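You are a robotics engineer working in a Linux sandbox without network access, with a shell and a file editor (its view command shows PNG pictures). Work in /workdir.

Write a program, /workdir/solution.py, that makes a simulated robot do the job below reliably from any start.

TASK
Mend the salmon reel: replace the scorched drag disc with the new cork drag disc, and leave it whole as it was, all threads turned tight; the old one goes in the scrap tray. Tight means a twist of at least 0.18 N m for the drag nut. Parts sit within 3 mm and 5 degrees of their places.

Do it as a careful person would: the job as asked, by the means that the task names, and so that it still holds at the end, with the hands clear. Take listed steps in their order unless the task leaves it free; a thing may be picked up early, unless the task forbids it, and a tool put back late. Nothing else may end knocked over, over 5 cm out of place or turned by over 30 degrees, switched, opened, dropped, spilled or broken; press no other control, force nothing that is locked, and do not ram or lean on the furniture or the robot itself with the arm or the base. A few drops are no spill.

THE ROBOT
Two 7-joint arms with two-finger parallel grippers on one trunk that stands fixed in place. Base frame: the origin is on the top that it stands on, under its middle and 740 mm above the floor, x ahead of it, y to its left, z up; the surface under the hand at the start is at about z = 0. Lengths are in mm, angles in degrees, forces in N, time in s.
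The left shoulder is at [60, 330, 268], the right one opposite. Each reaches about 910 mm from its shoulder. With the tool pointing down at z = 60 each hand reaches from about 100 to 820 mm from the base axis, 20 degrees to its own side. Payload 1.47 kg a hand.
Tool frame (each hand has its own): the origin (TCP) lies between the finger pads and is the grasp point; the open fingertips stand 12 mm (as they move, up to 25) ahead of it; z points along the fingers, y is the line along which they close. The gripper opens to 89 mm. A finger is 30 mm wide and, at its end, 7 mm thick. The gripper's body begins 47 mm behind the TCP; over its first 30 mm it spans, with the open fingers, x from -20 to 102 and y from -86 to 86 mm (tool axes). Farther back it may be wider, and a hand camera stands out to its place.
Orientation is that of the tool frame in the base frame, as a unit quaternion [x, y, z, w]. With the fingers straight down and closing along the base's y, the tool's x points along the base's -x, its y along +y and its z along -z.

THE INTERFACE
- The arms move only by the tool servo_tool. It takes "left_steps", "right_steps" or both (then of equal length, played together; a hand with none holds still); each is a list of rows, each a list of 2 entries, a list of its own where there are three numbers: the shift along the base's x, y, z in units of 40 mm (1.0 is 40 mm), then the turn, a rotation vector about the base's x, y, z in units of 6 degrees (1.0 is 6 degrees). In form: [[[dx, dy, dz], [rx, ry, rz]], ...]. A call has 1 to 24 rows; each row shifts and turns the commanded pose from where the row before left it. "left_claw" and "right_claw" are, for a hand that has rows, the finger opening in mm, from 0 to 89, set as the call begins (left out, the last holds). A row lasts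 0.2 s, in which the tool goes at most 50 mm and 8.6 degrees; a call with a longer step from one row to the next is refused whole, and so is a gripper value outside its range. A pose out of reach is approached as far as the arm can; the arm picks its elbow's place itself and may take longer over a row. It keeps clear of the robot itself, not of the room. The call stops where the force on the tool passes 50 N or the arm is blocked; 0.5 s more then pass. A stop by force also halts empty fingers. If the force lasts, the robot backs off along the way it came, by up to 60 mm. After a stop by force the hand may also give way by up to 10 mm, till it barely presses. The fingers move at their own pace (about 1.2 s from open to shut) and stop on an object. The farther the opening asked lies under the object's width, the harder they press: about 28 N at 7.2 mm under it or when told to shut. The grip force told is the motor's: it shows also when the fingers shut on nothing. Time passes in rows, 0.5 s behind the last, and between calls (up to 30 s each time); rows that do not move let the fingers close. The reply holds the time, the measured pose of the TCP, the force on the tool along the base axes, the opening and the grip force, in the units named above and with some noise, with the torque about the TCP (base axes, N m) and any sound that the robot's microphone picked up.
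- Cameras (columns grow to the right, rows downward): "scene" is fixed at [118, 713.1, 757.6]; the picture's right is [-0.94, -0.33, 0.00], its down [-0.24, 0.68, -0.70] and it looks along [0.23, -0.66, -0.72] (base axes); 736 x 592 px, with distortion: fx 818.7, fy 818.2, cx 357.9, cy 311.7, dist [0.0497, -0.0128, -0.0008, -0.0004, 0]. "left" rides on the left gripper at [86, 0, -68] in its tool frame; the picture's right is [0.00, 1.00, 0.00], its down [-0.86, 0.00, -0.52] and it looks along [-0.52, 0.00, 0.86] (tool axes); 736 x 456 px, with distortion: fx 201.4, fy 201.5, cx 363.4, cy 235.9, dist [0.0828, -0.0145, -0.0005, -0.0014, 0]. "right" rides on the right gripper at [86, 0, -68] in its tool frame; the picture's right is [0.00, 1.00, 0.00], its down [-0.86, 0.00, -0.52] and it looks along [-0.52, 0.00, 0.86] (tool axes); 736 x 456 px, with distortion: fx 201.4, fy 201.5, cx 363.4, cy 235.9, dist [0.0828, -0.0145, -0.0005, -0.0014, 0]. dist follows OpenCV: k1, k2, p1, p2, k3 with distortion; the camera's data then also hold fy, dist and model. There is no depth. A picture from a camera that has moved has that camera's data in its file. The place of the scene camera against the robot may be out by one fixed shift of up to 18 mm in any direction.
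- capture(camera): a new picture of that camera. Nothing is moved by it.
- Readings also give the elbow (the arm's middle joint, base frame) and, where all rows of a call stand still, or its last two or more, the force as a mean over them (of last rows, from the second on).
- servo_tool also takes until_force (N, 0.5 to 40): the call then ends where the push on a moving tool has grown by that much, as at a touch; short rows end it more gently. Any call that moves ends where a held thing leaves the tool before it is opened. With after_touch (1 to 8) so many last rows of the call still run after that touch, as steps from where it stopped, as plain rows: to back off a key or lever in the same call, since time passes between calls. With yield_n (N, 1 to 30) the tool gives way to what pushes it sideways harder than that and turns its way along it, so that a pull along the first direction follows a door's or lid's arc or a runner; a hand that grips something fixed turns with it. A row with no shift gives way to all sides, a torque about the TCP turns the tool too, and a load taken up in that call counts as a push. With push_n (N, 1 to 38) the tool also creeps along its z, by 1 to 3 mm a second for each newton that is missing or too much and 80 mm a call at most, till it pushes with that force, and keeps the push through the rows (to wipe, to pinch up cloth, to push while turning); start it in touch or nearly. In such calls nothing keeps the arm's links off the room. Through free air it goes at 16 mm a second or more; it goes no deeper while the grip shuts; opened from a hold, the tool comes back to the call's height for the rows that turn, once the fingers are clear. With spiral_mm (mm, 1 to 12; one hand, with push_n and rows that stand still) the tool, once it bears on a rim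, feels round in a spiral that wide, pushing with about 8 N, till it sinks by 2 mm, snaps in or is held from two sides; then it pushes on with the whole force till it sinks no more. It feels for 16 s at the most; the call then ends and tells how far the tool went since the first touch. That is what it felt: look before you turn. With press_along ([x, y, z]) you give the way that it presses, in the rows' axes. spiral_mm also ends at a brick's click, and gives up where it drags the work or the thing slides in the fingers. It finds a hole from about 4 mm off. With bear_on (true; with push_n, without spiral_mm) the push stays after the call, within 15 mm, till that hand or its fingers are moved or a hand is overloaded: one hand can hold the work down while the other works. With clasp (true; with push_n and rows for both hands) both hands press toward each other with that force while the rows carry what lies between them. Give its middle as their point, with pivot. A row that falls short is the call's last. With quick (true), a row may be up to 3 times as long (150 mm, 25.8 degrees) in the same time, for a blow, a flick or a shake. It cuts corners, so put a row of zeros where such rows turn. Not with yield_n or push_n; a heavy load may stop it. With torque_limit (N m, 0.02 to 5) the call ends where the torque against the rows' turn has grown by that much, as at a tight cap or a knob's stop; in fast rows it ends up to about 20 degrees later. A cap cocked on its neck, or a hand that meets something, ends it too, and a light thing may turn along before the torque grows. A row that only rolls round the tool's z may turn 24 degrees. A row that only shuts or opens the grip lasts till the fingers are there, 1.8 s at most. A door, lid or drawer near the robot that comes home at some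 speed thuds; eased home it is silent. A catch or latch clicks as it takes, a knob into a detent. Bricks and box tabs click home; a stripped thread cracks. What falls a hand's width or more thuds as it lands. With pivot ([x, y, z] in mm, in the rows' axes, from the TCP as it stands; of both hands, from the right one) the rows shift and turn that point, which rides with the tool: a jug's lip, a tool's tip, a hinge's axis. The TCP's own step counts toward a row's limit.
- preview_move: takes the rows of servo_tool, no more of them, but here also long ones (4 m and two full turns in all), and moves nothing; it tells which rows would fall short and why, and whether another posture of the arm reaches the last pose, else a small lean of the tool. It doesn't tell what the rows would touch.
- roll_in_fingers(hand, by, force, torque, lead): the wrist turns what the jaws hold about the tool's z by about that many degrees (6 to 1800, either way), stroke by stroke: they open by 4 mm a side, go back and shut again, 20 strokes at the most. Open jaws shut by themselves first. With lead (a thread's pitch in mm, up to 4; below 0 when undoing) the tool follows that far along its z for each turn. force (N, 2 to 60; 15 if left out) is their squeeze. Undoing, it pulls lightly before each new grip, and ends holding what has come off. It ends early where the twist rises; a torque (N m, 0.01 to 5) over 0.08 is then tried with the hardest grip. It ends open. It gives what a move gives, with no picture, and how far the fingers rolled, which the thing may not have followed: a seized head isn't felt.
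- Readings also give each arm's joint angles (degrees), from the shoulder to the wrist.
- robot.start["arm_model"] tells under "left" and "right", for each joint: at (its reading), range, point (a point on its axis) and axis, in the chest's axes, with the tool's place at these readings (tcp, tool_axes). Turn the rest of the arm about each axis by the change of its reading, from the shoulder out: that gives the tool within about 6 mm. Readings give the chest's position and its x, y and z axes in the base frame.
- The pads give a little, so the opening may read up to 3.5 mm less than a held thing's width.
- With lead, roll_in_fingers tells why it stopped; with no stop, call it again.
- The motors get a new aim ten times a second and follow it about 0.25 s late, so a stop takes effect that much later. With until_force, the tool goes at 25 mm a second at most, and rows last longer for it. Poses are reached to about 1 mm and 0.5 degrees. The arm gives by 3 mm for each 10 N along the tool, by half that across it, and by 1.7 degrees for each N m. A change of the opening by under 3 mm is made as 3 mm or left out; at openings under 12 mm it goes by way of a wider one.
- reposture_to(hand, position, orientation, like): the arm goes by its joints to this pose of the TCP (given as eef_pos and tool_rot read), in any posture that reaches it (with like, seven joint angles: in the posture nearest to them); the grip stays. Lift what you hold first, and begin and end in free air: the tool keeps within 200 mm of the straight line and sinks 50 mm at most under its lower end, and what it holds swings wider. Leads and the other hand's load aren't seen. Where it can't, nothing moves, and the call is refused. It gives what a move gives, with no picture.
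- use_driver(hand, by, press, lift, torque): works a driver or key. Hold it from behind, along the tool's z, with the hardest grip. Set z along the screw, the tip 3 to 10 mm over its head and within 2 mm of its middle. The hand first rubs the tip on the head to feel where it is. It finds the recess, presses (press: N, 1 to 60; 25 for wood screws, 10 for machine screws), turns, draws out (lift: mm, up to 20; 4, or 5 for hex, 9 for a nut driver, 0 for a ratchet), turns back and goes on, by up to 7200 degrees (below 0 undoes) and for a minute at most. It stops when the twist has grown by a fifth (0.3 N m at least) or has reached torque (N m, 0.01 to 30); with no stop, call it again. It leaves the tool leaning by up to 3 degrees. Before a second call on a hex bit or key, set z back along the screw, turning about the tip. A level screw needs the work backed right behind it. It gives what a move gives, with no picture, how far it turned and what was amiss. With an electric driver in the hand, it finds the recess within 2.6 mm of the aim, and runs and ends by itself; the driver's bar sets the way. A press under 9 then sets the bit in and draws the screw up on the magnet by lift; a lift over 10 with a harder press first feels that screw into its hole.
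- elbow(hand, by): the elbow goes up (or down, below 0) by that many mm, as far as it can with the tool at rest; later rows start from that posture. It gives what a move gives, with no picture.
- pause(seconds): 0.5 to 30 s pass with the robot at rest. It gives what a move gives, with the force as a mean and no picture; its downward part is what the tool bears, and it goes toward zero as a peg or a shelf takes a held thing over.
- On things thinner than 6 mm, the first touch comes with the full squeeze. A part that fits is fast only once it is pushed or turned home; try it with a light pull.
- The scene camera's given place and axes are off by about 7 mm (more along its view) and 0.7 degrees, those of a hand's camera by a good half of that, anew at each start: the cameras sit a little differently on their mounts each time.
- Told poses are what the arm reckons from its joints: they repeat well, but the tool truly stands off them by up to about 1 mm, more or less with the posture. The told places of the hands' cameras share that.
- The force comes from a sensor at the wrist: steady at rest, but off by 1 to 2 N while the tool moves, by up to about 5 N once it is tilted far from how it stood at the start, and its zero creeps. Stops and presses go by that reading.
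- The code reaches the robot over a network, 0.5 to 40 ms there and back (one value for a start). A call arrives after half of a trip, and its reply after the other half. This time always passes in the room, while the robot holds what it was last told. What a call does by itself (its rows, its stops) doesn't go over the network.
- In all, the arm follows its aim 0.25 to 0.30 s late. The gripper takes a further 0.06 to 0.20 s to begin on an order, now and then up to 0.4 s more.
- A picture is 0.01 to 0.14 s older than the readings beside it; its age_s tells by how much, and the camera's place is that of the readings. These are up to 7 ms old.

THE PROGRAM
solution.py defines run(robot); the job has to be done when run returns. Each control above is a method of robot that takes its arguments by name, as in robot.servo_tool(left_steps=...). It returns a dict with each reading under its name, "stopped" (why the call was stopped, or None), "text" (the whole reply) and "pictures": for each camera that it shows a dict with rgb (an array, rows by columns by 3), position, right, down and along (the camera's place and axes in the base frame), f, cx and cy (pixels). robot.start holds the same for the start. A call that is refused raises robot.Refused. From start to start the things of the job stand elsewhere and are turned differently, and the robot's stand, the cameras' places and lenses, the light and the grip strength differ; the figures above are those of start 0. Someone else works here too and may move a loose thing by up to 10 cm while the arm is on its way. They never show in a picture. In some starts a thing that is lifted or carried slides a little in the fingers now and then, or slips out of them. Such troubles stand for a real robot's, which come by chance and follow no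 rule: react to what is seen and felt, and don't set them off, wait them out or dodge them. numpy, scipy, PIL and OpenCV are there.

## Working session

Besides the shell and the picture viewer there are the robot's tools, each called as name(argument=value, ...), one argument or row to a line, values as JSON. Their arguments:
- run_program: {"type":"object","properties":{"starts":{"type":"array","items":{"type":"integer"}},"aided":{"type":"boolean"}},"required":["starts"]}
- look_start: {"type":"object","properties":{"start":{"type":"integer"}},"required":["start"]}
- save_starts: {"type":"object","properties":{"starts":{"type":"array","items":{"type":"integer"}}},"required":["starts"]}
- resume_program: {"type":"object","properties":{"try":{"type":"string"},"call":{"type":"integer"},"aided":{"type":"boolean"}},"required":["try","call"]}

Start 0 reads:
time: 0.0
left_eef_pos: [442.4, 423.0, 293.6]
left_tool_rot: [-0.001, 1.0, -0.001, 0.0]
left_wrist_force: [-0.1, 0.0, 0.0]
left_torque: [-0.01, -0.01, 0.0]
left_grip_width: 88.8
left_grasp_force: 0.0
left_joint angles: [-71.2, -26.4, 47.6, 122.2, 19.8, 77.1, 148.8]
left_elbow: [65.0, 223.9, 546.0]
right_eef_pos: [386.0, -67.4, 365.7]
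right_tool_rot: [0.0, 1.0, 0.001, 0.001]
right_wrist_force: [0.0, 0.0, 0.0]
right_torque: [0.01, -0.01, 0.0]
right_grip_width: 88.8
right_grasp_force: 0.2
right_joint angles: [39.4, -11.3, -0.5, 106.4, -0.1, 84.8, -141.1]
right_elbow: [56.1, -334.0, 566.0]
chest position: [-0.2, 0.0, 268.1]
chest axes: [[1.0, 0.0004, 0.0], [-0.0004, 1.0, 0.0], [0.0, 0.0, 1.0]]
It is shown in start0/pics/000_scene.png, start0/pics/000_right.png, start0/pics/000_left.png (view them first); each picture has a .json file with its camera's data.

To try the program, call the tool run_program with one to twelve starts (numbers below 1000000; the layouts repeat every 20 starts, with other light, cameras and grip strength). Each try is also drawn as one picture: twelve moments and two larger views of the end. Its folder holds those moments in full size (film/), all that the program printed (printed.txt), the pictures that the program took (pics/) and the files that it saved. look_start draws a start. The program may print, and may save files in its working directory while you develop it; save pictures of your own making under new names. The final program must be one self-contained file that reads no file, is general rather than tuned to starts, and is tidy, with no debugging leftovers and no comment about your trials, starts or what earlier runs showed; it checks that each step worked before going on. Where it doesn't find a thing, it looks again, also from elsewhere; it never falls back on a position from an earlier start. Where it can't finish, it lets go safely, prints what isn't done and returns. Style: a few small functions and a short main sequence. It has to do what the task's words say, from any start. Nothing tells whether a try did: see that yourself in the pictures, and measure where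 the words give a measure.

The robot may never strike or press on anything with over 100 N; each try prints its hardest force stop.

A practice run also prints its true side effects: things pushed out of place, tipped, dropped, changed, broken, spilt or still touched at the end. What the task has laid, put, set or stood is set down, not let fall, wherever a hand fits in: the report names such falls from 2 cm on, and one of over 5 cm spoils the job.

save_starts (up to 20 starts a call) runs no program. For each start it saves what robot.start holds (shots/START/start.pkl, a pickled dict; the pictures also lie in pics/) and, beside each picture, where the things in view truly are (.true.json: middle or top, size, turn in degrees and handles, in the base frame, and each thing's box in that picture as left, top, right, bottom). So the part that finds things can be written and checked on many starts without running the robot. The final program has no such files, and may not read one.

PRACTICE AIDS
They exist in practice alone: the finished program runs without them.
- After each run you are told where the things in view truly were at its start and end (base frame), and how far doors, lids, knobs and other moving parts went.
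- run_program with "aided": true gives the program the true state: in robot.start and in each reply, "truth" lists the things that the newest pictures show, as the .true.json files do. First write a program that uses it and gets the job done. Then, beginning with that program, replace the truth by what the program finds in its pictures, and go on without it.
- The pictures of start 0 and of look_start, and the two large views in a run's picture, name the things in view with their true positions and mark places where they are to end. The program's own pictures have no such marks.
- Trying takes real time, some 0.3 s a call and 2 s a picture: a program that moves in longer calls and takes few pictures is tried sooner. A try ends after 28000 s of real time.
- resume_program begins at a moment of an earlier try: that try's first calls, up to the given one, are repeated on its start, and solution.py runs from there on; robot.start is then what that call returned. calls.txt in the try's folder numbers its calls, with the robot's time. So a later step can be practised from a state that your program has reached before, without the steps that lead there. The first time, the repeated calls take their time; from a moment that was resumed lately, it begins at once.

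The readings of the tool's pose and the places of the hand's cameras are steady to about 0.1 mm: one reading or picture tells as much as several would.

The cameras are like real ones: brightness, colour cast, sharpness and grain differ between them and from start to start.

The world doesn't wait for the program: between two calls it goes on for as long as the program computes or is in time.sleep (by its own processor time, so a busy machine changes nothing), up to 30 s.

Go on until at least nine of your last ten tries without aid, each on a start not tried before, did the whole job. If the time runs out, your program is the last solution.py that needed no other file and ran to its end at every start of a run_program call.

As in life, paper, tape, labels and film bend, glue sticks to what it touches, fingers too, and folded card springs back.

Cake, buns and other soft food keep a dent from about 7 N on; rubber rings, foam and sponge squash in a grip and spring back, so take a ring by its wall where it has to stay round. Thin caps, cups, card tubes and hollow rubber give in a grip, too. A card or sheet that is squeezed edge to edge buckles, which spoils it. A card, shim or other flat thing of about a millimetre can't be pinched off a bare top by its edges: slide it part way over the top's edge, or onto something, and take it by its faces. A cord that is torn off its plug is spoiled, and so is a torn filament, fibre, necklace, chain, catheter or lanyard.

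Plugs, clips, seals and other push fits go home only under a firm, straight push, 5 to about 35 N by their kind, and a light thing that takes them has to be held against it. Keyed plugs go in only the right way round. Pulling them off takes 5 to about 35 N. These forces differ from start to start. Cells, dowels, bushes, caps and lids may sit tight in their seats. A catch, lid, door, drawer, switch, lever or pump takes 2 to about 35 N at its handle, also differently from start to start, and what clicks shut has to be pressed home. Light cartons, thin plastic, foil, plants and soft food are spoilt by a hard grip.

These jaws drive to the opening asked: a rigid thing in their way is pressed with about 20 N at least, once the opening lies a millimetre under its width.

```bash
cd /workdir; ls -laR . | head -50; cat start0/pics/*.json
```

```text
.:
total 16
drwxr-xr-x  4 agent agent 4096 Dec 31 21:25 .
drwxr-xr-x 22 root  root  4096 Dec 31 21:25 ..
drwxr-xr-x  2 agent agent 4096 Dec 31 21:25 pics
drwxr-xr-x  3 agent agent 4096 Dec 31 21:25 start0

./pics:
total 8
drwxr-xr-x 2 agent agent 4096 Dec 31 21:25 .
drwxr-xr-x 4 agent agent 4096 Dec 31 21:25 ..

./start0:
total 12
drwxr-xr-x 3 agent agent 4096 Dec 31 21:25 .
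drwxr-xr-x 4 agent agent 4096 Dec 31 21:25 ..
drwxr-xr-x 2 agent agent 4096 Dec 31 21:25 pics

./start0/pics:
total 1352
drwxr-xr-x 2 agent agent   4096 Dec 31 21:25 .
drwxr-xr-x 3 agent agent   4096 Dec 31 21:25 ..
-rw-r--r-- 1 agent agent    274 Jan  1  1970 000_left.json
-rw-r--r-- 1 agent agent 372988 Jan  1  1970 000_left.png
-rw-r--r-- 1 agent agent    270 Jan  1  1970 000_right.json
-rw-r--r-- 1 agent agent 421231 Jan  1  1970 000_right.png
-rw-r--r-- 1 agent agent    276 Jan  1  1970 000_scene.json
-rw-r--r-- 1 agent agent 561498 Jan  1  1970 000_scene.png
{"position": [355.9, 423.4, 361.3], "right": [-0.0029, 1.0, -0.0024], "down": [0.8553, 0.0037, 0.5183], "along": [0.5183, -0.0005, -0.8553], "f": 201.4, "cx": 363.4, "cy": 235.9, "fy": 201.5, "dist": [0.0828, -0.0145, -0.0005, -0.0014, 0], "model": "radial", "age_s": 0.048}{"position": [299.7, -67.5, 433.5], "right": [-0.0019, 1.0, 0.0012], "down": [0.8546, 0.001, 0.5193], "along": [0.5193, 0.002, -0.8546], "f": 201.4, "cx": 363.4, "cy": 235.9, "fy": 201.5, "dist": [0.0828, -0.0145, -0.0005, -0.0014, 0], "model": "radial", "age_s": 0.043}{"position": [118.0, 713.1, 757.6], "right": [-0.9439, -0.3302, 0.0], "down": [-0.2363, 0.6754, -0.6986], "along": [0.2307, -0.6594, -0.7155], "f": 818.7, "cx": 357.9, "cy": 311.7, "fy": 818.2, "dist": [0.0497, -0.0128, -0.0008, -0.0004, 0], "model": "radial", "age_s": 0.072}
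```

View /workdir/start0/pics/000_scene.png

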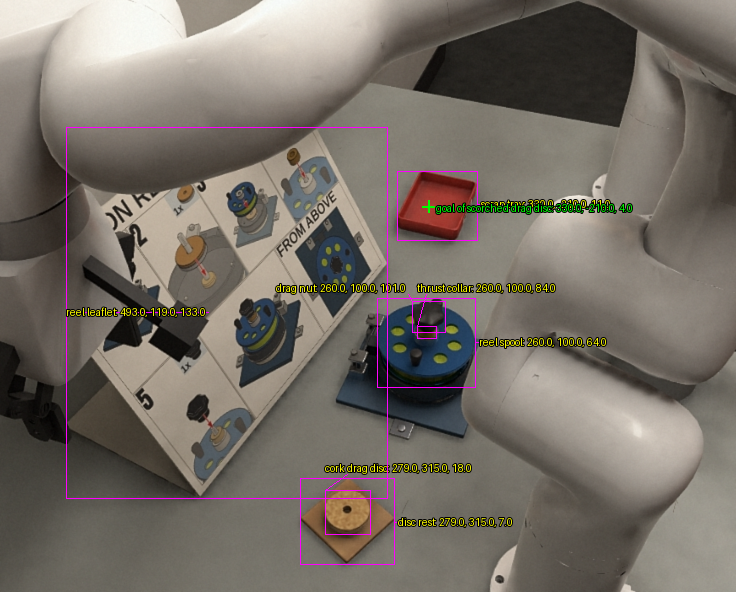

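View /workdir/start0/pics/000_right.png

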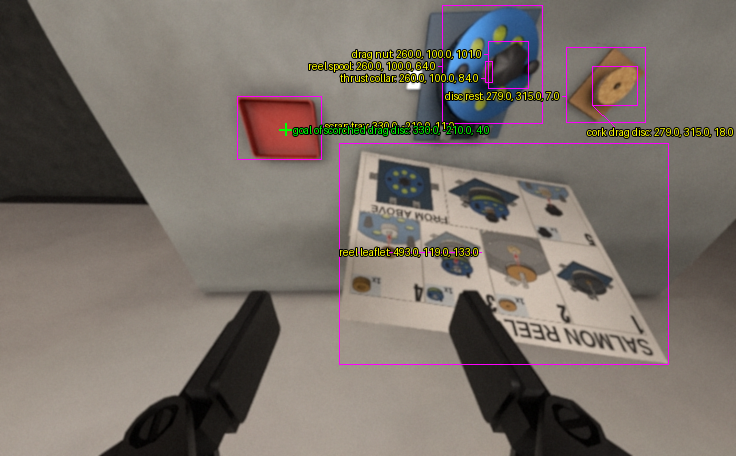

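View /workdir/start0/pics/000_left.png

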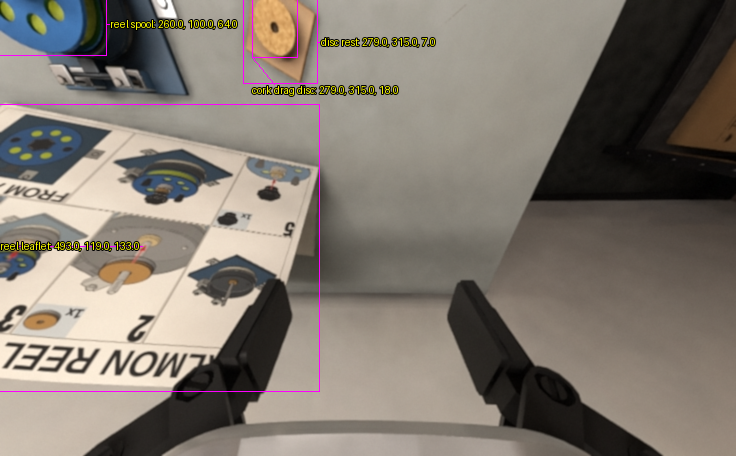

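save_starts(
  starts=[0,1,2,3,4,5,6,7,8,9,10,11,12,13,14,15,16,17,18,19],
)

```text
shots/0: start.pkl, pics/000_scene.true.json, pics/000_right.true.json, pics/000_left.true.json
shots/1: start.pkl, pics/000_scene.true.json, pics/000_right.true.json, pics/000_left.true.json
shots/2: start.pkl, pics/000_scene.true.json, pics/000_right.true.json, pics/000_left.true.json
shots/3: start.pkl, pics/000_scene.true.json, pics/000_right.true.json, pics/000_left.true.json
shots/4: start.pkl, pics/000_scene.true.json, pics/000_right.true.json, pics/000_left.true.json
shots/5: start.pkl, pics/000_scene.true.json, pics/000_right.true.json, pics/000_left.true.json
shots/6: start.pkl, pics/000_scene.true.json, pics/000_right.true.json, pics/000_left.true.json
shots/7: start.pkl, pics/000_scene.true.json, pics/000_right.true.json, pics/000_left.true.json
shots/8: start.pkl, pics/000_scene.true.json, pics/000_right.true.json, pics/000_left.true.json
shots/9: start.pkl, pics/000_scene.true.json, pics/000_right.true.json, pics/000_left.true.json
shots/10: start.pkl, pics/000_scene.true.json, pics/000_right.true.json, pics/000_left.true.json
shots/11: start.pkl, pics/000_scene.true.json, pics/000_right.true.json, pics/000_left.true.json
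shots/12: start.pkl, pics/000_scene.true.json, pics/000_right.true.json, pics/000_left.true.json
shots/13: start.pkl, pics/000_scene.true.json, pics/000_right.true.json, pics/000_left.true.json
shots/14: start.pkl, pics/000_scene.true.json, pics/000_right.true.json, pics/000_left.true.json
shots/15: start.pkl, pics/000_scene.true.json, pics/000_right.true.json, pics/000_left.true.json
shots/16: start.pkl, pics/000_scene.true.json, pics/000_right.true.json, pics/000_left.true.json
shots/17: start.pkl, pics/000_scene.true.json, pics/000_right.true.json, pics/000_left.true.json
shots/18: start.pkl, pics/000_scene.true.json, pics/000_right.true.json, pics/000_left.true.json
shots/19: start.pkl, pics/000_scene.true.json, pics/000_right.true.json, pics/000_left.true.json
```

```bash
cd /workdir; nproc; free -g; python3 -c "import cv2, scipy, numpy, sys; print(cv2.__version__, scipy.__version__, numpy.__version__, sys.version)"; pip list 2>/dev/null
```

```text
2
               total        used        free      shared  buff/cache   available
Mem:               3           0           3           0           0           3
Swap:              0           0           0
4.12.0 1.16.1 2.3.5 3.13.15 (main, Aug  5 2026, 12:25:43) [GCC 15.3.0]
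```

```bash
cd /workdir; ls -R shots/0; cat shots/0/pics/000_scene.true.json; echo; python3 -c "
import pickle
d=pickle.load(open('shots/0/start.pkl','rb'))
for k,v in d.items():
    if k=='pictures':
        for c,p in v.items(): print(c,{a:(b.shape if hasattr(b,'shape') and b.size>10 else b) for a,b in p.items()})
    else: print(k,repr(v))
"
```

```text
shots/0:
pics
start.pkl

shots/0/pics:
000_left.json
000_left.png
000_left.true.json
000_right.json
000_right.png
000_right.true.json
000_scene.json
000_scene.png
000_scene.true.json
{"time_s": 0.0, "things": [{"name": "cork drag disc", "centre": [279.0, 315.0, 18.0], "size": [46.0, 46.0, 9.0], "yaw": -116.0, "tilt": 0, "foot_top_z": [13.0, 22.0], "box": [325, 490, 370, 534]}, {"name": "reel spool", "centre": [260.0, 100.0, 64.0], "size": [112.0, 112.0, 47.0], "yaw": -90.0, "tilt": 0, "foot_top_z": [41.0, 88.0], "box": [377, 298, 475, 387]}, {"name": "thrust collar", "centre": [260.0, 100.0, 84.0], "size": [22.0, 22.0, 9.0], "yaw": -90.0, "tilt": 0, "foot_top_z": [80.0, 89.0], "box": [417, 326, 436, 338]}, {"name": "drag nut", "centre": [260.0, 100.0, 101.0], "size": [36.0, 36.0, 23.0], "yaw": -90.0, "tilt": 0, "foot_top_z": [89.0, 112.0], "box": [412, 301, 445, 332]}, {"name": "reel scrap", "top": [330.0, -210.0, 4.0], "size": [114.0, 84.0], "yaw": -90.0}, {"name": "disc rest", "centre": [279.0, 315.0, 7.0], "size": [70.0, 70.0, 13.0], "yaw": -116.0, "tilt": 0, "foot_top_z": [0.0, 13.0], "box": [300, 478, 394, 564]}, {"name": "reel leaflet", "centre": [493.0, 119.0, 133.0], "size": [420.0, 193.0, 265.0], "yaw": -100.0, "tilt": 0, "foot_top_z": [0.0, 265.0], "box": [66, 127, 387, 498]}, {"name": "scrap tray", "centre": [330.0, -210.0, 11.0], "size": [120.0, 90.0, 22.0], "yaw": -90.0, "tilt": 0, "foot_top_z": [0.0, 22.0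], "box": [397, 171, 477, 240]}]}
stopped None
text 'time: 0.0\nleft_eef_pos: [442.4, 423.0, 293.6]\nleft_tool_rot: [-0.001, 1.0, -0.001, 0.0]\nleft_wrist_force: [-0.1, 0.0, 0.0]\nleft_torque: [-0.01, -0.01, 0.0]\nleft_grip_width: 88.8\nleft_grasp_force: 0.0\nleft_joint angles: [-71.2, -26.4, 47.6, 122.2, 19.8, 77.1, 148.8]\nleft_elbow: [65.0, 223.9, 546.0]\nright_eef_pos: [386.0, -67.4, 365.7]\nright_tool_rot: [0.0, 1.0, 0.001, 0.001]\nright_wrist_force: [0.0, 0.0, 0.0]\nright_torque: [0.01, -0.01, 0.0]\nright_grip_width: 88.8\nright_grasp_force: 0.2\nright_joint angles: [39.4, -11.3, -0.5, 106.4, -0.1, 84.8, -141.1]\nright_elbow: [56.1, -334.0, 566.0]\nchest position: [-0.2, 0.0, 268.1]\nchest axes: [[1.0, 0.0004, 0.0], [-0.0004, 1.0, 0.0], [0.0, 0.0, 1.0]]'
time 0.0
left_eef_pos [442.4, 423.0, 293.6]
left_tool_rot [-0.001, 1.0, -0.001, 0.0]
left_wrist_force [-0.1, 0.0, 0.0]
left_torque [-0.01, -0.01, 0.0]
left_grip_width 88.8
left_grasp_force 0.0
left_joint angles [-71.2, -26.4, 47.6, 122.2, 19.8, 77.1, 148.8]
left_elbow [65.0, 223.9, 546.0]
right_eef_pos [386.0, -67.4, 365.7]
right_tool_rot [0.0, 1.0, 0.001, 0.001]
right_wrist_force [0.0, 0.0, 0.0]
right_torque [0.01, -0.01, 0.0]
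right_grip_width 88.8
right_grasp_force 0.2
right_joint angles [39.4, -11.3, -0.5, 106.4, -0.1, 84.8, -141.1]
right_elbow [56.1, -334.0, 566.0]
chest position [-0.2, 0.0, 268.1]
chest axes [[1.0, 0.0004, 0.0], [-0.0004, 1.0, 0.0], [0.0, 0.0, 1.0]]
scene {'position': array([118. , 713.1, 757.6]), 'right': array([-0.9439, -0.3302,  0.    ]), 'down': array([-0.2363,  0.6754, -0.6986]), 'along': array([ 0.2307, -0.6594, -0.7155]), 'f': 818.7, 'cx': 357.9, 'cy': 311.7, 'fy': 818.2, 'dist': array([ 0.0497, -0.0128, -0.0008, -0.0004,  0.    ]), 'model': 'radial', 'age_s': 0.072, 'rgb': (592, 736, 3)}
right {'position': array([299.7, -67.5, 433.5]), 'right': array([-0.0019,  1.    ,  0.0012]), 'down': array([0.8546, 0.001 , 0.5193]), 'along': array([ 0.5193,  0.002 , -0.8546]), 'f': 201.4, 'cx': 363.4, 'cy': 235.9, 'fy': 201.5, 'dist': array([ 0.0828, -0.0145, -0.0005, -0.0014,  0.    ]), 'model': 'radial', 'age_s': 0.043, 'rgb': (456, 736, 3)}
left {'position': array([355.9, 423.4, 361.3]), 'right': array([-0.0029,  1.    , -0.0024]), 'down': array([0.8553, 0.0037, 0.5183]), 'along': array([ 5.183e-01, -5.000e-04, -8.553e-01]), 'f': 201.4, 'cx': 363.4, 'cy': 235.9, 'fy': 201.5, 'dist': array([ 0.0828, -0.0145, -0.0005, -0.0014,  0.    ]), 'model': 'radial', 'age_s': 0.048, 'rgb': (456, 736, 3)}
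arm_model {'left': {'at': [-71.2, -26.38, 47.63, 122.21, 19.78, 77.12, 148.77], 'range': [[-175.0, 175.0], [-116.0, 118.0], [-175.0, 175.0], [-3.0, 181.0], [-175.0, 175.0], [-95.0, 178.0], [-175.0, 175.0]], 'point': [[60.0, 330.0, 0.0], [60.0, 330.0, 0.0], [18.0, 206.8, 262.5], [65.0, 224.3, 278.2], [377.7, 383.8, 272.6], [377.7, 383.8, 272.6], [442.6, 423.2, 175.5]], 'axis': [[0.0, 0.0, -1.0], [-0.9467, 0.3223, 0.0], [0.1432, 0.4206, -0.8959], [-0.4246, 0.8438, 0.3283], [-0.8327, -0.5063, 0.2242], [-0.5198, 0.8543, -0.0015], [0.0003, 0.002, 1.0]], 'slides': [False, False, False, False, False, False, False], 'tcp': [442.6, 422.9, 25.7], 'tool_axes': [[-1.0, -0.0016, 0.0003], [-0.0016, 1.0, -0.002], [-0.0003, -0.002, -1.0]]}, 'right': {'at': [39.43, -11.32, -0.53, 106.42, -0.08, 84.77, -141.09], 'range': [[-175.0, 175.0], [-116.0, 118.0], [-175.0, 175.0], [-3.0, 181.0], [-175.0, 175.0], [-95.0, 178.0], [-175.0, 175.0]], 'point': [[60.0, -330.0, 0.0], [60.0, -330.0, 0.0], [15.6, -366.5, 287.3], [55.6, -334.2, 297.6], [326.5, -115.7, 344.4], [326.5, -115.7, 344.4], [385.8, -67.8, 247.5]], 'axis': [[0.0, 0.0, 1.0], [-0.6352, 0.7724, 0.0], [-0.1516, -0.1247, 0.9805], [-0.6281, 0.7781, 0.0018], [0.7749, 0.6258, -0.0889], [-0.6282, 0.778, 0.0005], [0.0015, 0.0018, -1.0]], 'slides': [False, False, False, False, False, False, False], 'tcp': [386.0, -67.5, 97.7], 'tool_axes': [[-1.0, -0.0001, -0.0015], [-0.0001, 1.0, 0.0018], [0.0015, 0.0018, -1.0]]}}
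```

```bash
cd /workdir; python3 -c "
import json,pickle
for s in range(20):
    d=pickle.load(open(f'shots/{s}/start.pkl','rb'))
    T={}
    for c in ['scene','left','right']:
        j=json.load(open(f'shots/{s}/pics/000_{c}.true.json'))
        for t in (j if isinstance(j,list) else j.get('things',j)):
            T[t['name']]=t
    print(s, 'L',d['left_eef_pos'],'R',d['right_eef_pos'],'cam',d['pictures']['scene']['position'])
    for n,t in T.items(): print('    ',n,{k:v for k,v in t.items() if k not in ('name','box')})
" | head -150
```

```text
0 L [442.4, 423.0, 293.6] R [386.0, -67.4, 365.7] cam [118.  713.1 757.6]
     cork drag disc {'centre': [279.0, 315.0, 18.0], 'size': [46.0, 46.0, 9.0], 'yaw': -116.0, 'tilt': 0, 'foot_top_z': [13.0, 22.0]}
     reel spool {'centre': [260.0, 100.0, 64.0], 'size': [112.0, 112.0, 47.0], 'yaw': -90.0, 'tilt': 0, 'foot_top_z': [41.0, 88.0]}
     thrust collar {'centre': [260.0, 100.0, 84.0], 'size': [22.0, 22.0, 9.0], 'yaw': -90.0, 'tilt': 0, 'foot_top_z': [80.0, 89.0]}
     drag nut {'centre': [260.0, 100.0, 101.0], 'size': [36.0, 36.0, 23.0], 'yaw': -90.0, 'tilt': 0, 'foot_top_z': [89.0, 112.0]}
     reel scrap {'top': [330.0, -210.0, 4.0], 'size': [114.0, 84.0], 'yaw': -90.0}
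     disc rest {'centre': [279.0, 315.0, 7.0], 'size': [70.0, 70.0, 13.0], 'yaw': -116.0, 'tilt': 0, 'foot_top_z': [0.0, 13.0]}
     reel leaflet {'centre': [493.0, 119.0, 133.0], 'size': [420.0, 193.0, 265.0], 'yaw': -100.0, 'tilt': 0, 'foot_top_z': [0.0, 265.0]}
     scrap tray {'centre': [330.0, -210.0, 11.0], 'size': [120.0, 90.0, 22.0], 'yaw': -90.0, 'tilt': 0, 'foot_top_z': [0.0, 22.0]}
1 L [395.0, 313.1, 319.7] R [384.4, -75.8, 389.3] cam [-245.7 -347.8  789.5]
     cork drag disc {'centre': [180.0, 285.0, 18.0], 'size': [46.0, 46.0, 9.0], 'yaw': -66.0, 'tilt': 0, 'foot_top_z': [13.0, 22.0]}
     reel spool {'centre': [260.0, 100.0, 64.0], 'size': [112.0, 112.0, 47.0], 'yaw': -90.0, 'tilt': 0, 'foot_top_z': [41.0, 88.0]}
     thrust collar {'centre': [260.0, 100.0, 84.0], 'size': [22.0, 22.0, 9.0], 'yaw': -90.0, 'tilt': 0, 'foot_top_z': [80.0, 89.0]}
     drag nut {'centre': [260.0, 100.0, 101.0], 'size': [36.0, 36.0, 23.0], 'yaw': -90.0, 'tilt': 0, 'foot_top_z': [89.0, 112.0]}
     reel scrap {'top': [330.0, -210.0, 4.0], 'size': [114.0, 84.0], 'yaw': -90.0}
     reel leaflet {'centre': [538.0, 12.0, 133.0], 'size': [420.0, 193.0, 265.0], 'yaw': -102.0, 'tilt': 0, 'foot_top_z': [0.0, 265.0]}
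     disc rest {'centre': [180.0, 285.0, 7.0], 'size': [70.0, 70.0, 13.0], 'yaw': -66.0, 'tilt': 0, 'foot_top_z': [0.0, 13.0]}
     scrap tray {'centre': [330.0, -210.0, 11.0], 'size': [120.0, 90.0, 22.0], 'yaw': -90.0, 'tilt': 0, 'foot_top_z': [0.0, 22.0]}
2 L [387.4, 252.5, 289.5] R [385.6, -68.7, 346.5] cam [-500.9  751.1  837.6]
     cork drag disc {'centre': [187.0, 292.0, 18.0], 'size': [46.0, 46.0, 9.0], 'yaw': -107.0, 'tilt': 0, 'foot_top_z': [13.0, 22.0]}
     reel spool {'centre': [210.0, 50.0, 64.0], 'size': [112.0, 112.0, 47.0], 'yaw': -90.0, 'tilt': 0, 'foot_top_z': [41.0, 88.0]}
     thrust collar {'centre': [210.0, 50.0, 84.0], 'size': [22.0, 22.0, 9.0], 'yaw': -90.0, 'tilt': 0, 'foot_top_z': [80.0, 89.0]}
     drag nut {'centre': [210.0, 50.0, 101.0], 'size': [36.0, 36.0, 23.0], 'yaw': -90.0, 'tilt': 0, 'foot_top_z': [89.0, 112.0]}
     reel scrap {'top': [280.0, -260.0, 4.0], 'size': [114.0, 84.0], 'yaw': -90.0}
     reel leaflet {'centre': [487.0, 59.0, 133.0], 'size': [420.0, 193.0, 265.0], 'yaw': -90.0, 'tilt': 0, 'foot_top_z': [0.0, 265.0]}
     disc rest {'centre': [187.0, 292.0, 7.0], 'size': [70.0, 70.0, 13.0], 'yaw': -107.0, 'tilt': 0, 'foot_top_z': [0.0, 13.0]}
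     scrap tray {'centre': [280.0, -260.0, 11.0], 'size': [120.0, 90.0, 22.0], 'yaw': -90.0, 'tilt': 0, 'foot_top_z': [0.0, 22.0]}
3 L [380.8, 92.1, 371.6] R [391.6, -246.4, 307.4] cam [-325.   217.4  730.7]
     cork drag disc {'centre': [114.0, 107.0, 18.0], 'size': [46.0, 46.0, 9.0], 'yaw': -89.0, 'tilt': 0, 'foot_top_z': [13.0, 22.0]}
     reel spool {'centre': [260.0, 0.0, 64.0], 'size': [112.0, 112.0, 47.0], 'yaw': -90.0, 'tilt': 0, 'foot_top_z': [41.0, 88.0]}
     thrust collar {'centre': [260.0, 0.0, 84.0], 'size': [22.0, 22.0, 9.0], 'yaw': -90.0, 'tilt': 0, 'foot_top_z': [80.0, 89.0]}
     drag nut {'centre': [260.0, 0.0, 101.0], 'size': [36.0, 36.0, 23.0], 'yaw': -90.0, 'tilt': 0, 'foot_top_z': [89.0, 112.0]}
     reel scrap {'top': [330.0, -310.0, 4.0], 'size': [114.0, 84.0], 'yaw': -90.0}
     scrap tray {'centre': [330.0, -310.0, 11.0], 'size': [120.0, 90.0, 22.0], 'yaw': -90.0, 'tilt': 0, 'foot_top_z': [0.0, 22.0]}
     reel leaflet {'centre': [582.0, -9.0, 133.0], 'size': [420.0, 193.0, 265.0], 'yaw': -78.0, 'tilt': 0, 'foot_top_z': [0.0, 265.0]}
4 L [462.2, 25.4, 319.5] R [437.8, -449.0, 301.6] cam [-129.    24.8  997.6]
     cork drag disc {'centre': [118.0, 171.0, 18.0], 'size': [46.0, 46.0, 9.0], 'yaw': -122.0, 'tilt': 0, 'foot_top_z': [13.0, 22.0]}
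     reel spool {'centre': [160.0, -50.0, 64.0], 'size': [112.0, 112.0, 47.0], 'yaw': -90.0, 'tilt': 0, 'foot_top_z': [41.0, 88.0]}
     drag nut {'centre': [160.0, -50.0, 101.0], 'size': [36.0, 36.0, 23.0], 'yaw': -90.0, 'tilt': 0, 'foot_top_z': [89.0, 112.0]}
     reel leaflet {'centre': [446.0, -10.0, 133.0], 'size': [420.0, 193.0, 265.0], 'yaw': -81.0, 'tilt': 0, 'foot_top_z': [0.0, 265.0]}
     scrap tray {'centre': [230.0, -360.0, 11.0], 'size': [120.0, 90.0, 22.0], 'yaw': -90.0, 'tilt': 0, 'foot_top_z': [0.0, 22.0]}
5 L [352.9, 168.7, 362.9] R [375.7, -109.9, 331.0] cam [-147.7 -419.1  930. ]
     cork drag disc {'centre': [97.0, 211.0, 18.0], 'size': [46.0, 46.0, 9.0], 'yaw': -59.0, 'tilt': 0, 'foot_top_z': [13.0, 22.0]}
     reel spool {'centre': [210.0, 50.0, 64.0], 'size': [112.0, 112.0, 47.0], 'yaw': -90.0, 'tilt': 0, 'foot_top_z': [41.0, 88.0]}
     thrust collar {'centre': [210.0, 50.0, 84.0], 'size': [22.0, 22.0, 9.0], 'yaw': -90.0, 'tilt': 0, 'foot_top_z': [80.0, 89.0]}
     drag nut {'centre': [210.0, 50.0, 101.0], 'size': [36.0, 36.0, 23.0], 'yaw': -90.0, 'tilt': 0, 'foot_top_z': [89.0, 112.0]}
     reel scrap {'top': [280.0, -260.0, 4.0], 'size': [114.0, 84.0], 'yaw': -90.0}
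     reel leaflet {'centre': [520.0, 152.0, 133.0], 'size': [420.0, 193.0, 265.0], 'yaw': -95.0, 'tilt': 0, 'foot_top_z': [0.0, 265.0]}
     scrap tray {'centre': [280.0, -260.0, 11.0], 'size': [120.0, 90.0, 22.0], 'yaw': -90.0, 'tilt': 0, 'foot_top_z': [0.0, 22.0]}
     disc rest {'centre': [97.0, 211.0, 7.0], 'size': [70.0, 70.0, 13.0], 'yaw': -59.0, 'tilt': 0, 'foot_top_z': [0.0, 13.0]}
6 L [399.9, 232.5, 291.4] R [370.0, -127.2, 371.6] cam [-258.6 -416.9  764.7]
     cork drag disc {'centre': [193.0, 204.0, 18.0], 'size': [46.0, 46.0, 9.0], 'yaw': -87.0, 'tilt': 0, 'foot_top_z': [13.0, 22.0]}
     reel spool {'centre': [160.0, 50.0, 64.0], 'size': [112.0, 112.0, 47.0], 'yaw': -90.0, 'tilt': 0, 'foot_top_z': [41.0, 88.0]}
     thrust collar {'centre': [160.0, 50.0, 84.0], 'size': [22.0, 22.0, 9.0], 'yaw': -90.0, 'tilt': 0, 'foot_top_z': [80.0, 89.0]}
     drag nut {'centre': [160.0, 50.0, 101.0], 'size': [36.0, 36.0, 23.0], 'yaw': -90.0, 'tilt': 0, 'foot_top_z': [89.0, 112.0]}
     reel scrap {'top': [230.0, -260.0, 4.0], 'size': [114.0, 84.0], 'yaw': -90.0}
     reel leaflet {'centre': [485.0, -56.0, 133.0], 'size': [420.0, 193.0, 265.0], 'yaw': -99.0, 'tilt': 0, 'foot_top_z': [0.0, 265.0]}
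     disc rest {'centre': [193.0, 204.0, 7.0], 'size': [70.0, 70.0, 13.0], 'yaw': -87.0, 'tilt': 0, 'foot_top_z': [0.0, 13.0]}
     scrap tray {'centre': [230.0, -260.0, 11.0], 'size': [120.0, 90.0, 22.0], 'yaw': -90.0, 'tilt': 0, 'foot_top_z': [0.0, 22.0]}
7 L [375.6, 110.2, 343.6] R [399.2, -234.5, 339.4] cam [-471.2 -415.2  711.8]
     cork drag disc {'centre': [65.0, 188.0, 18.0], 'size': [46.0, 46.0, 9.0], 'yaw': -60.0, 'tilt': 0, 'foot_top_z': [13.0, 22.0]}
     reel spool {'centre': [210.0, 0.0, 64.0], 'size': [112.0, 112.0, 47.0], 'yaw': -90.0, 'tilt': 0, 'foot_top_z': [41.0, 88.0]}
     thrust collar {'centre': [210.0, 0.0, 84.0], 'size': [22.0, 22.0, 9.0], 'yaw': -90.0, 'tilt': 0, 'foot_top_z': [80.0, 89.0]}
     drag nut {'centre': [210.0, 0.0, 101.0], 'size': [36.0, 36.0, 23.0], 'yaw': -90.0, 'tilt': 0, 'foot_top_z': [89.0, 112.0]}
     reel scrap {'top': [280.0, -310.0, 4.0], 'size': [114.0, 84.0], 'yaw': -90.0}
     reel leaflet {'centre': [512.0, 48.0, 133.0], 'size': [420.0, 193.0, 265.0], 'yaw': -106.0, 'tilt': 0, 'foot_top_z': [0.0, 265.0]}
     scrap tray {'centre': [280.0, -310.0, 11.0], 'size': [120.0, 90.0, 22.0], 'yaw': -90.0, 'tilt': 0, 'foot_top_z': [0.0, 22.0]}
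8 L [462.0, 23.5, 320.0] R [260.0, -677.1, 293.8] cam [-229.7  123.4  906.2]
     cork drag disc {'centre': [231.0, 158.0, 18.0], 'size': [46.0, 46.0, 9.0], 'yaw': -78.0, 'tilt': 0, 'foot_top_z': [13.0, 22.0]}
     reel spool {'centre': [210.0, -50.0, 64.0], 'size': [112.0, 112.0, 47.0], 'yaw': -90.0, 'tilt': 0, 'foot_top_z': [41.0, 88.0]}
     thrust collar {'centre': [210.0, -50.0, 84.0], 'size': [22.0, 22.0, 9.0], 'yaw': -90.0, 'tilt': 0, 'foot_top_z': [80.0, 89.0]}
     drag nut {'centre': [210.0, -50.0, 101.0], 'size': [36.0, 36.0, 23.0], 'yaw': -90.0, 'tilt': 0, 'foot_top_z': [89.0, 112.0]}
     reel scrap {'top': [280.0, -360.0, 4.0], 'size': [114.0, 84.0], 'yaw': -90.0}
     reel leaflet {'centre': [477.0, 56.0, 133.0], 'size': [420.0, 193.0, 265.0], 'yaw': -81.0, 'tilt': 0, 'foot_top_z': [0.0, 265.0]}
     disc rest {'centre': [231.0, 158.0, 7.0], 'size': [70.0, 70.0, 13.0], 'yaw': -78.0, 'tilt': 0, 'foot_top_z': [0.0, 13.0]}
     scrap tray {'centre': [280.0, -360.0, 11.0], 'size': [120.0, 90.0, 22.0], 'yaw': -90.0, 'tilt': 0, 'foot_top_z': [0.0, 22.0]}
9 L [377.8, 103.3, 290.4] R [362.2, -150.6, 390.1] cam [-363.1  445.9  621.3]
     cork drag disc {'centre': [190.0, 267.0, 18.0], 'size': [46.0, 46.0, 9.0], 'yaw': -60.0, 'tilt': 0, 'foot_top_z': [13.0, 22.0]}
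     reel spool {'centre': [260.0, 0.0, 64.0], 'size': [112.0, 112.0, 47.0], 'yaw': -90.0, 'tilt': 0, 'foot_top_z': [41.0, 88.0]}
     thrust collar {'centre': [260.0, 0.0, 84.0], 'size': [22.0, 22.0, 9.0], 'yaw': -90.0, 'tilt': 0, 'foot_top_z': [80.0, 89.0]}
     drag nut {'centre': [260.0, 0.0, 101.0], 'size': [36.0, 36.0, 23.0], 'yaw': -90.0, 'tilt': 0, 'foot_top_z': [89.0, 112.0]}
     reel scrap {'top': [330.0, -310.0, 4.0], 'size': [114.0, 84.0], 'yaw': -90.0}
     reel leaflet {'centre': [541.0, 2.0, 133.0], 'size': [420.0, 193.0, 265.0], 'yaw': -83.0, 'tilt': 0, 'foot_top_z': [0.0, 265.0]}
     disc rest {'centre': [190.0, 267.0, 7.0], 'size': [70.0, 70.0, 13.0], 'yaw': -60.0, 'tilt': 0, 'foot_top_z': [0.0, 13.0]}
     scrap tray {'centre': [330.0, -310.0, 11.0], 'size': [120.0, 90.0, 22.0], 'yaw': -90.0, 'tilt': 0, 'foot_top_z': [0.0, 22.0]}
10 L [306.8, 428.0, 396.8] R [514.6, 20.4, 290.4] cam [ -10.2 -116.2  958.9]
     cork drag disc {'centre': [215.0, 408.0, 18.0], 'size': [46.0, 46.0, 9.0], 'yaw': -114.0, 'tilt': 0, 'foot_top_z': [13.0, 22.0]}
     reel spool {'centre': [160.0, 150.0, 64.0], 'size': [112.0, 112.0, 47.0], 'yaw': -90.0, 'tilt': 0, 'foot_top_z': [41.0, 88.0]}
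     thrust collar {'centre': [160.0, 150.0, 84.0], 'size': [22.0, 22.0, 9.0], 'yaw': -90.0, 'tilt': 0, 'foot_top_z': [80.0, 89.0]}
     drag nut {'centre': [160.0, 150.0, 101.0], 'size': [36.0, 36.0, 23.0], 'yaw': -90.0, 'tilt': 0, 'foot_top_z': [89.0, 112.0]}
     reel scrap {'top': [230.0, -160.0, 4.0], 'size': [114.0, 84.0], 'yaw': -90.0}
     reel leaflet {'centre': [479.0, 127.0, 133.0], 'size': [420.0, 193.0, 265.0], 'yaw': -80.0, 'tilt': 0, 'foot_top_z': [0.0, 265.0]}
     disc rest {'centre': [215.0, 408.0, 7.0], 'size': [70.0, 70.0, 13.0], 'yaw': -114.0, 'tilt': 0, 'foot_top_z': [0.0, 13.0]}
     scrap tray {'centre': [230.0, -160.0, 11.0], 'size': [120.0, 90.0, 22.0], 'yaw': -90.0, 'tilt': 0, 'foot_top_z': [0.0, 22.0]}
11 L [352.5, 365.3, 370.9] R [389.8, 38.4, 291.7] cam [-112.4 -349.2  846.8]
     cork drag disc {'centre': [235.0, 441.0, 18.0], 'size': [46.0, 46.0, 9.0], 'yaw': -104.0, 'tilt': 0, 'foot_top_z': [13.0, 22.0]}
     reel spool {'centre': [160.0, 150.0, 64.0], 'size': [112.0, 112.0, 47.0], 'yaw': -90.0, 'tilt': 0, 'foot_top_z': [41.0, 88.0]}
     thrust collar {'centre': [160.0, 150.0, 84.0], 'size': [22.0, 22.0, 9.0], 'yaw': -90.0, 'tilt': 0, 'foot_top_z': [80.0, 89.0]}
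     drag nut {'centre': [160.0, 150.0, 101.0], 'size': [36.0, 36.0, 23.0], 'yaw': -90.0, 'tilt': 0, 'foot_top_z': [89.0, 112.0]}
     reel scrap {'top': [230.0, -160.0, 4.0], 'size': [114.0, 84.0], 'yaw': -90.0}
     reel leaflet {'centre': [399.0, 216.0, 133.0], 'size': [420.0, 193.0, 265.0], 'yaw': -89.0, 'tilt': 0, 'foot_top_z': [0.0, 265.0]}
     scrap tray {'centre': [230.0, -160.0, 11.0], 'size': [120.0, 90.0, 22.0], 'yaw': -90.0, 'tilt': 0, 'foot_top_z': [0.0, 22.0]}
     disc rest {'centre': [235.0, 441.0, 7.0], 'size': [70.0, 70.0, 13.0], 'yaw': -104.0, 'tilt': 0, 'foot_top_z': [0.0, 13.0]}
12 L [352.4, 171.0, 323.8] R [432.3, -165.4, 300.0] cam [179.8 643.9 754.4]
     cork drag disc {'centre': [193.0, 263.0, 18.0], 'size': [46.0, 46.0, 9.0], 'yaw': -87.0, 'tilt': 0, 'foot_top_z': [13.0, 22.0]}
     reel spool {'centre': [260.0, 0.0, 64.0], 'size': [112.0, 112.0, 47.0], 'yaw': -90.0, 'tilt': 0, 'foot_top_z': [41.0, 88.0]}
     thrust collar {'centre': [260.0, 0.0, 84.0], 'size': [22.0, 22.0, 9.0], 'yaw': -90.0, 'tilt': 0, 'foot_top_z': [80.0, 89.0]}
     drag nut {'centre': [260.0, 0.0, 101.0], 'size': [36.0, 36.0, 23.0], 'yaw': -90.0, 'tilt': 0, 'foot_top_z': [89.0, 112.0]}
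     reel scrap {'top': [330.0, -310.0, 4.0], 'size': [114.0, 84.0], 'yaw': -90.0}
     reel leaflet {'centre': [565.0, 115.0, 133.0], 'size': [420.0, 193.0, 265.0], 'yaw': -101.0, 'tilt': 0, 'foot_top_z': [0.0, 265.0]}
     scrap tray {'centre': [330.0, -310.0, 11.0], 'size': [120.0, 90.0, 22.0], 'yaw': -90.0, 'tilt': 0, 'foot_top_z': [0.0, 22.0]}
     disc rest {'centre': [193.0, 263.0, 7.0], 'size': [70.0, 70.0, 13.0], 'yaw': -87.0, 'tilt': 0, 'foot_top_z': [0.0, 13.0]}
13 L [382.0, 85.8, 343.4] R [352.0, -171.7, 331.8] cam [-363.4  347.3  721.5]
     cork drag disc {'centre': [78.0, 217.0, 18.0], 'size': [46.0, 46.0, 9.0], 'yaw': -90.0, 'tilt': 0, 'foot_top_z': [13.0, 22.0]}
     reel spool {'centre': [160.0, 0.0, 64.0], 'size': [112.0, 112.0, 47.0], 'yaw': -90.0, 'tilt': 0, 'foot_top_z': [41.0, 88.0]}
     thrust collar {'centre': [160.0, 0.0, 84.0], 'size': [22.0, 22.0, 9.0], 'yaw': -90.0, 'tilt': 0, 'foot_top_z': [80.0, 89.0]}
     drag nut {'centre': [160.0, 0.0, 101.0], 'size': [36.0, 36.0, 23.0], 'yaw': -90.0, 'tilt': 0, 'foot_top_z': [89.0, 112.0]}
     reel scrap {'top': [230.0, -310.0, 4.0], 'size': [114.0, 84.0], 'yaw': -90.0}
     reel leaflet {'centre': [485.0, -104.0, 133.0], 'size': [420.0, 193.0, 265.0], 'yaw': -81.0, 'tilt': 0, 'foot_top_z': [0.0, 265.0]}
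     scrap tray {'centre': [230.0, -310.0, 11.0], 'size': [120.0, 90.0, 22.0], 'yaw': -90.0, 'tilt': 0, 'foot_top_z': [0.0, 22.0]}
14 L [410.9, 268.1, 336.7] R [383.9, -79.6, 387.1] cam [ 192.1 1036.7  817. ]
     cork drag disc {'centre': [134.0, 201.0, 18.0], 'size': [46.0, 46.0, 9.0], 'yaw': -86.0, 'tilt': 0, 'foot_top_z': [13.0, 22.0]}
     reel spool {'centre': [160.0, 50.0, 64.0], 'size': [112.0, 112.0, 47.0], 'yaw': -90.0, 'tilt': 0, 'foot_top_z': [41.0, 88.0]}
     thrust collar {'centre': [160.0, 50.0, 84.0], 'size': [22.0, 22.0, 9.0], 'yaw': -90.0, 'tilt': 0, 'foot_top_z': [80.0, 89.0]}
     drag nut {'centre': [160.0, 50.0, 101.0], 'size': [36.0, 36.0, 23.0], 'yaw': -90.0, 'tilt': 0, 'foot_top_z': [89.0, 112.0]}
     reel scrap {'top': [230.0, -260.0, 4.0], 'size': [114.0, 84.0], 'yaw': -90.0}
     reel leaflet {'centre': [450.0, 134.0, 133.0], 'size': [420.0, 193.0, 265.0], 'yaw': -110.0, 'tilt': 0, 'foot_top_z': [0.0, 265.0]}
     disc rest {'centre': [134.0, 201.0, 7.0], 'size': [70.0, 70.0, 13.0], 'yaw': -86.0, 'tilt': 0, 'foot_top_z': [0.0, 13.0]}
     scrap tray {'centre': [230.0, -260.0, 11.0], 'size': [120.0, 90.0, 22.0], 'yaw': -90.0, 'tilt': 0, 'foot_top_z': [0.0, 22.0]}
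15 L [359.9, 154.6, 337.2] R [344.2, -186.2, 357.2] cam [ -81.5  202.7 1330.3]
     cork drag disc {'centre': [256.0, 280.0, 18.0], 'size': [46.0, 46.0, 9.0], 'yaw': -113.0, 'tilt': 0, 'foot_top_z': [13.0, 22.0]}
     reel spool {'centre': [260.0, 0.0, 64.0], 'size': [112.0, 112.0, 47.0], 'yaw': -90.0, 'tilt': 0, 'foot_top_z': [41.0, 88.0]}
     thrust collar {'centre': [260.0, 0.0, 84.0], 'size': [22.0, 22.0, 9.0], 'yaw': -90.0, 'tilt': 0, 'foot_top_z': [80.0, 89.0]}
     drag nut {'centre': [260.0, 0.0, 101.0], 'size': [36.0, 36.0, 23.0], 'yaw': -90.0, 'tilt': 0, 'foot_top_z': [89.0, 112.0]}
     reel scrap {'top': [330.0, -310.0, 4.0], 'size': [114.0, 84.0], 'yaw': -90.0}
     reel leaflet {'centre': [545.0, -125.0, 133.0], 'size': [420.0, 193.0, 265.0], 'yaw': -97.0, 'tilt': 0, 'foot_top_z': [0.0, 265.0]}
     disc rest {'centre': [256.0, 280.0, 7.0], 'size': [70.0, 70.0, 13.0], 'yaw': -113.0, 'tilt': 0, 'foot_top_z': [0.0, 13.0]}
     scrap tray {'centre': [330.0, -310.0, 11.0], 'size': [120.0, 90.0, 22.0], 'yaw': -90.0, 'tilt': 0, 'foot_top_z': [0.0, 22.0]}
16 L [378.1, 266.9, 354.9] R [376.9, -104.1, 378.7] cam [-354.3  806.2  887.6]
     cork drag disc {'centre': [216.0, 323.0, 18.0], 'size': [46.0, 46.0, 9.0], 'yaw': -99.0, 'tilt': 0, 'foot_top_z': [13.0, 22.0]}
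     reel spool {'centre': [210.0, 50.0, 64.0], 'size': [112.0, 112.0, 47.0], 'yaw': -90.0, 'tilt': 0, 'foot_top_z': [41.0, 88.0]}
     thrust collar {'centre': [210.0, 50.0, 84.0], 'size': [22.0, 22.0, 9.0], 'yaw': -90.0, 'tilt': 0, 'foot_top_z': [80.0, 89.0]}
     drag nut {'centre': [210.0, 50.0, 101.0], 'size': [36.0, 36.0, 23.0], 'yaw': -90.0, 'tilt': 0, 'foot_top_z': [89.0, 112.0]}
     reel scrap {'top': [280.0, -260.0, 4.0], 'size': [114.0, 84.0], 'yaw': -90.0}
     reel leaflet {'centre': [528.0, -38.0, 133.0], 'size': [420.0, 193.0, 265.0], 'yaw': -86.0, 'tilt': 0, 'foot_top_z': [0.0, 265.0]}
     disc rest {'centre': [216.0, 323.0, 7.0], 'size': [70.0, 70.0, 13.0], 'yaw': -99.0, 'tilt': 0, 'foot_top_z': [0.0, 13.0]}
     scrap tray {'centre': [280.0, -260.0, 11.0], 'size': [120.0, 90.0, 22.0], 'yaw': -90.0, 'tilt': 0, 'foot_top_z': [0.0, 22.0]}
17 L [367.7, 135.3, 366.1] R [354.6, -166.0, 367.2] cam [-445.5 -598.4 1062.4]
     cork drag disc {'centre': [167.0, 272.0, 18.0], 'size': [46.0, 46.0, 9.0], 'yaw': -95.0, 'tilt': 0, 'foot_top_z': [13.0, 22.0]}
     reel spool {'centre': [210.0, 0.0, 64.0], 'size': [112.0, 112.0, 47.0], 'yaw': -90.0, 'tilt': 0, 'foot_top_z': [41.0, 88.0]}
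```

```bash
cd /workdir; mkdir -p dev; python3 -c "
import json,pickle,cv2,numpy as np
ims=[]
for s in range(20):
    d=pickle.load(open(f'shots/{s}/start.pkl','rb'))
    T={}
    for c in ['scene','left','right']:
        j=json.load(open(f'shots/{s}/pics/000_{c}.true.json'))
        for t in j['things']: T[t['name']]=t
    print(s,{n:(t.get('centre',t.get('top'))[:2],t['yaw']) for n,t in T.items() if n in('cork drag disc','reel spool','reel leaflet','scrap tray')}, set(T)-{'cork drag disc','reel spool','reel leaflet','scrap tray','disc rest','drag nut','thrust collar','reel scrap'}, d['pictures']['scene']['rgb'].shape, d['pictures']['left']['f'],d['pictures']['scene']['f'])
    im=cv2.resize(d['pictures']['scene']['rgb'][...,::-1],(490,394),interpolation=cv2.INTER_AREA)
    cv2.putText(im,str(s),(5,25),0,1,(0,255,255),2)
    ims.append(im)
cv2.imwrite('dev/sceneA.png',np.vstack([np.hstack(ims[i:i+4]) for i in range(0,12,4)]))
cv2.imwrite('dev/sceneB.png',np.vstack([np.hstack(ims[i:i+4]) for i in range(12,20,4)]))
"
```

```text
0 {'cork drag disc': ([279.0, 315.0], -116.0), 'reel spool': ([260.0, 100.0], -90.0), 'reel leaflet': ([493.0, 119.0], -100.0), 'scrap tray': ([330.0, -210.0], -90.0)} set() (592, 736, 3) 201.4 818.7
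1 {'cork drag disc': ([180.0, 285.0], -66.0), 'reel spool': ([260.0, 100.0], -90.0), 'reel leaflet': ([538.0, 12.0], -102.0), 'scrap tray': ([330.0, -210.0], -90.0)} set() (592, 736, 3) 201.4 818.7
2 {'cork drag disc': ([187.0, 292.0], -107.0), 'reel spool': ([210.0, 50.0], -90.0), 'reel leaflet': ([487.0, 59.0], -90.0), 'scrap tray': ([280.0, -260.0], -90.0)} set() (592, 736, 3) 201.4 818.7
3 {'cork drag disc': ([114.0, 107.0], -89.0), 'reel spool': ([260.0, 0.0], -90.0), 'scrap tray': ([330.0, -310.0], -90.0), 'reel leaflet': ([582.0, -9.0], -78.0)} set() (592, 736, 3) 201.4 748.0
4 {'cork drag disc': ([118.0, 171.0], -122.0), 'reel spool': ([160.0, -50.0], -90.0), 'reel leaflet': ([446.0, -10.0], -81.0), 'scrap tray': ([230.0, -360.0], -90.0)} set() (592, 736, 3) 201.4 682.9
5 {'cork drag disc': ([97.0, 211.0], -59.0), 'reel spool': ([210.0, 50.0], -90.0), 'reel leaflet': ([520.0, 152.0], -95.0), 'scrap tray': ([280.0, -260.0], -90.0)} set() (592, 736, 3) 201.4 818.7
6 {'cork drag disc': ([193.0, 204.0], -87.0), 'reel spool': ([160.0, 50.0], -90.0), 'reel leaflet': ([485.0, -56.0], -99.0), 'scrap tray': ([230.0, -260.0], -90.0)} set() (592, 736, 3) 201.4 818.7
7 {'cork drag disc': ([65.0, 188.0], -60.0), 'reel spool': ([210.0, 0.0], -90.0), 'reel leaflet': ([512.0, 48.0], -106.0), 'scrap tray': ([280.0, -310.0], -90.0)} set() (592, 736, 3) 201.4 660.1
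8 {'cork drag disc': ([231.0, 158.0], -78.0), 'reel spool': ([210.0, -50.0], -90.0), 'reel leaflet': ([477.0, 56.0], -81.0), 'scrap tray': ([280.0, -360.0], -90.0)} set() (592, 736, 3) 201.4 818.7
9 {'cork drag disc': ([190.0, 267.0], -60.0), 'reel spool': ([260.0, 0.0], -90.0), 'reel leaflet': ([541.0, 2.0], -83.0), 'scrap tray': ([330.0, -310.0], -90.0)} set() (592, 736, 3) 201.4 818.7
10 {'cork drag disc': ([215.0, 408.0], -114.0), 'reel spool': ([160.0, 150.0], -90.0), 'reel leaflet': ([479.0, 127.0], -80.0), 'scrap tray': ([230.0, -160.0], -90.0)} set() (592, 736, 3) 201.4 493.4
11 {'cork drag disc': ([235.0, 441.0], -104.0), 'reel spool': ([160.0, 150.0], -90.0), 'reel leaflet': ([399.0, 216.0], -89.0), 'scrap tray': ([230.0, -160.0], -90.0)} set() (592, 736, 3) 201.4 651.5
12 {'cork drag disc': ([193.0, 263.0], -87.0), 'reel spool': ([260.0, 0.0], -90.0), 'reel leaflet': ([565.0, 115.0], -101.0), 'scrap tray': ([330.0, -310.0], -90.0)} set() (592, 736, 3) 201.4 818.7
13 {'cork drag disc': ([78.0, 217.0], -90.0), 'reel spool': ([160.0, 0.0], -90.0), 'reel leaflet': ([485.0, -104.0], -81.0), 'scrap tray': ([230.0, -310.0], -90.0)} set() (592, 736, 3) 201.4 730.4
14 {'cork drag disc': ([134.0, 201.0], -86.0), 'reel spool': ([160.0, 50.0], -90.0), 'reel leaflet': ([450.0, 134.0], -110.0), 'scrap tray': ([230.0, -260.0], -90.0)} set() (592, 736, 3) 201.4 818.7
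15 {'cork drag disc': ([256.0, 280.0], -113.0), 'reel spool': ([260.0, 0.0], -90.0), 'reel leaflet': ([545.0, -125.0], -97.0), 'scrap tray': ([330.0, -310.0], -90.0)} set() (592, 736, 3) 201.4 818.7
16 {'cork drag disc': ([216.0, 323.0], -99.0), 'reel spool': ([210.0, 50.0], -90.0), 'reel leaflet': ([528.0, -38.0], -86.0), 'scrap tray': ([280.0, -260.0], -90.0)} set() (592, 736, 3) 201.4 818.7
17 {'cork drag disc': ([167.0, 272.0], -95.0), 'reel spool': ([210.0, 0.0], -90.0), 'reel leaflet': ([514.0, 5.0], -103.0), 'scrap tray': ([280.0, -310.0], -90.0)} set() (592, 736, 3) 201.4 818.7
18 {'cork drag disc': ([178.0, 285.0], -94.0), 'reel spool': ([210.0, 0.0], -90.0), 'reel leaflet': ([431.0, 75.0], -83.0), 'scrap tray': ([280.0, -310.0], -90.0)} set() (592, 736, 3) 201.4 818.7
19 {'cork drag disc': ([201.0, 325.0], -92.0), 'reel spool': ([210.0, 150.0], -90.0), 'reel leaflet': ([524.0, 63.0], -88.0), 'scrap tray': ([280.0, -160.0], -90.0)} set() (592, 736, 3) 201.4 523.6
```

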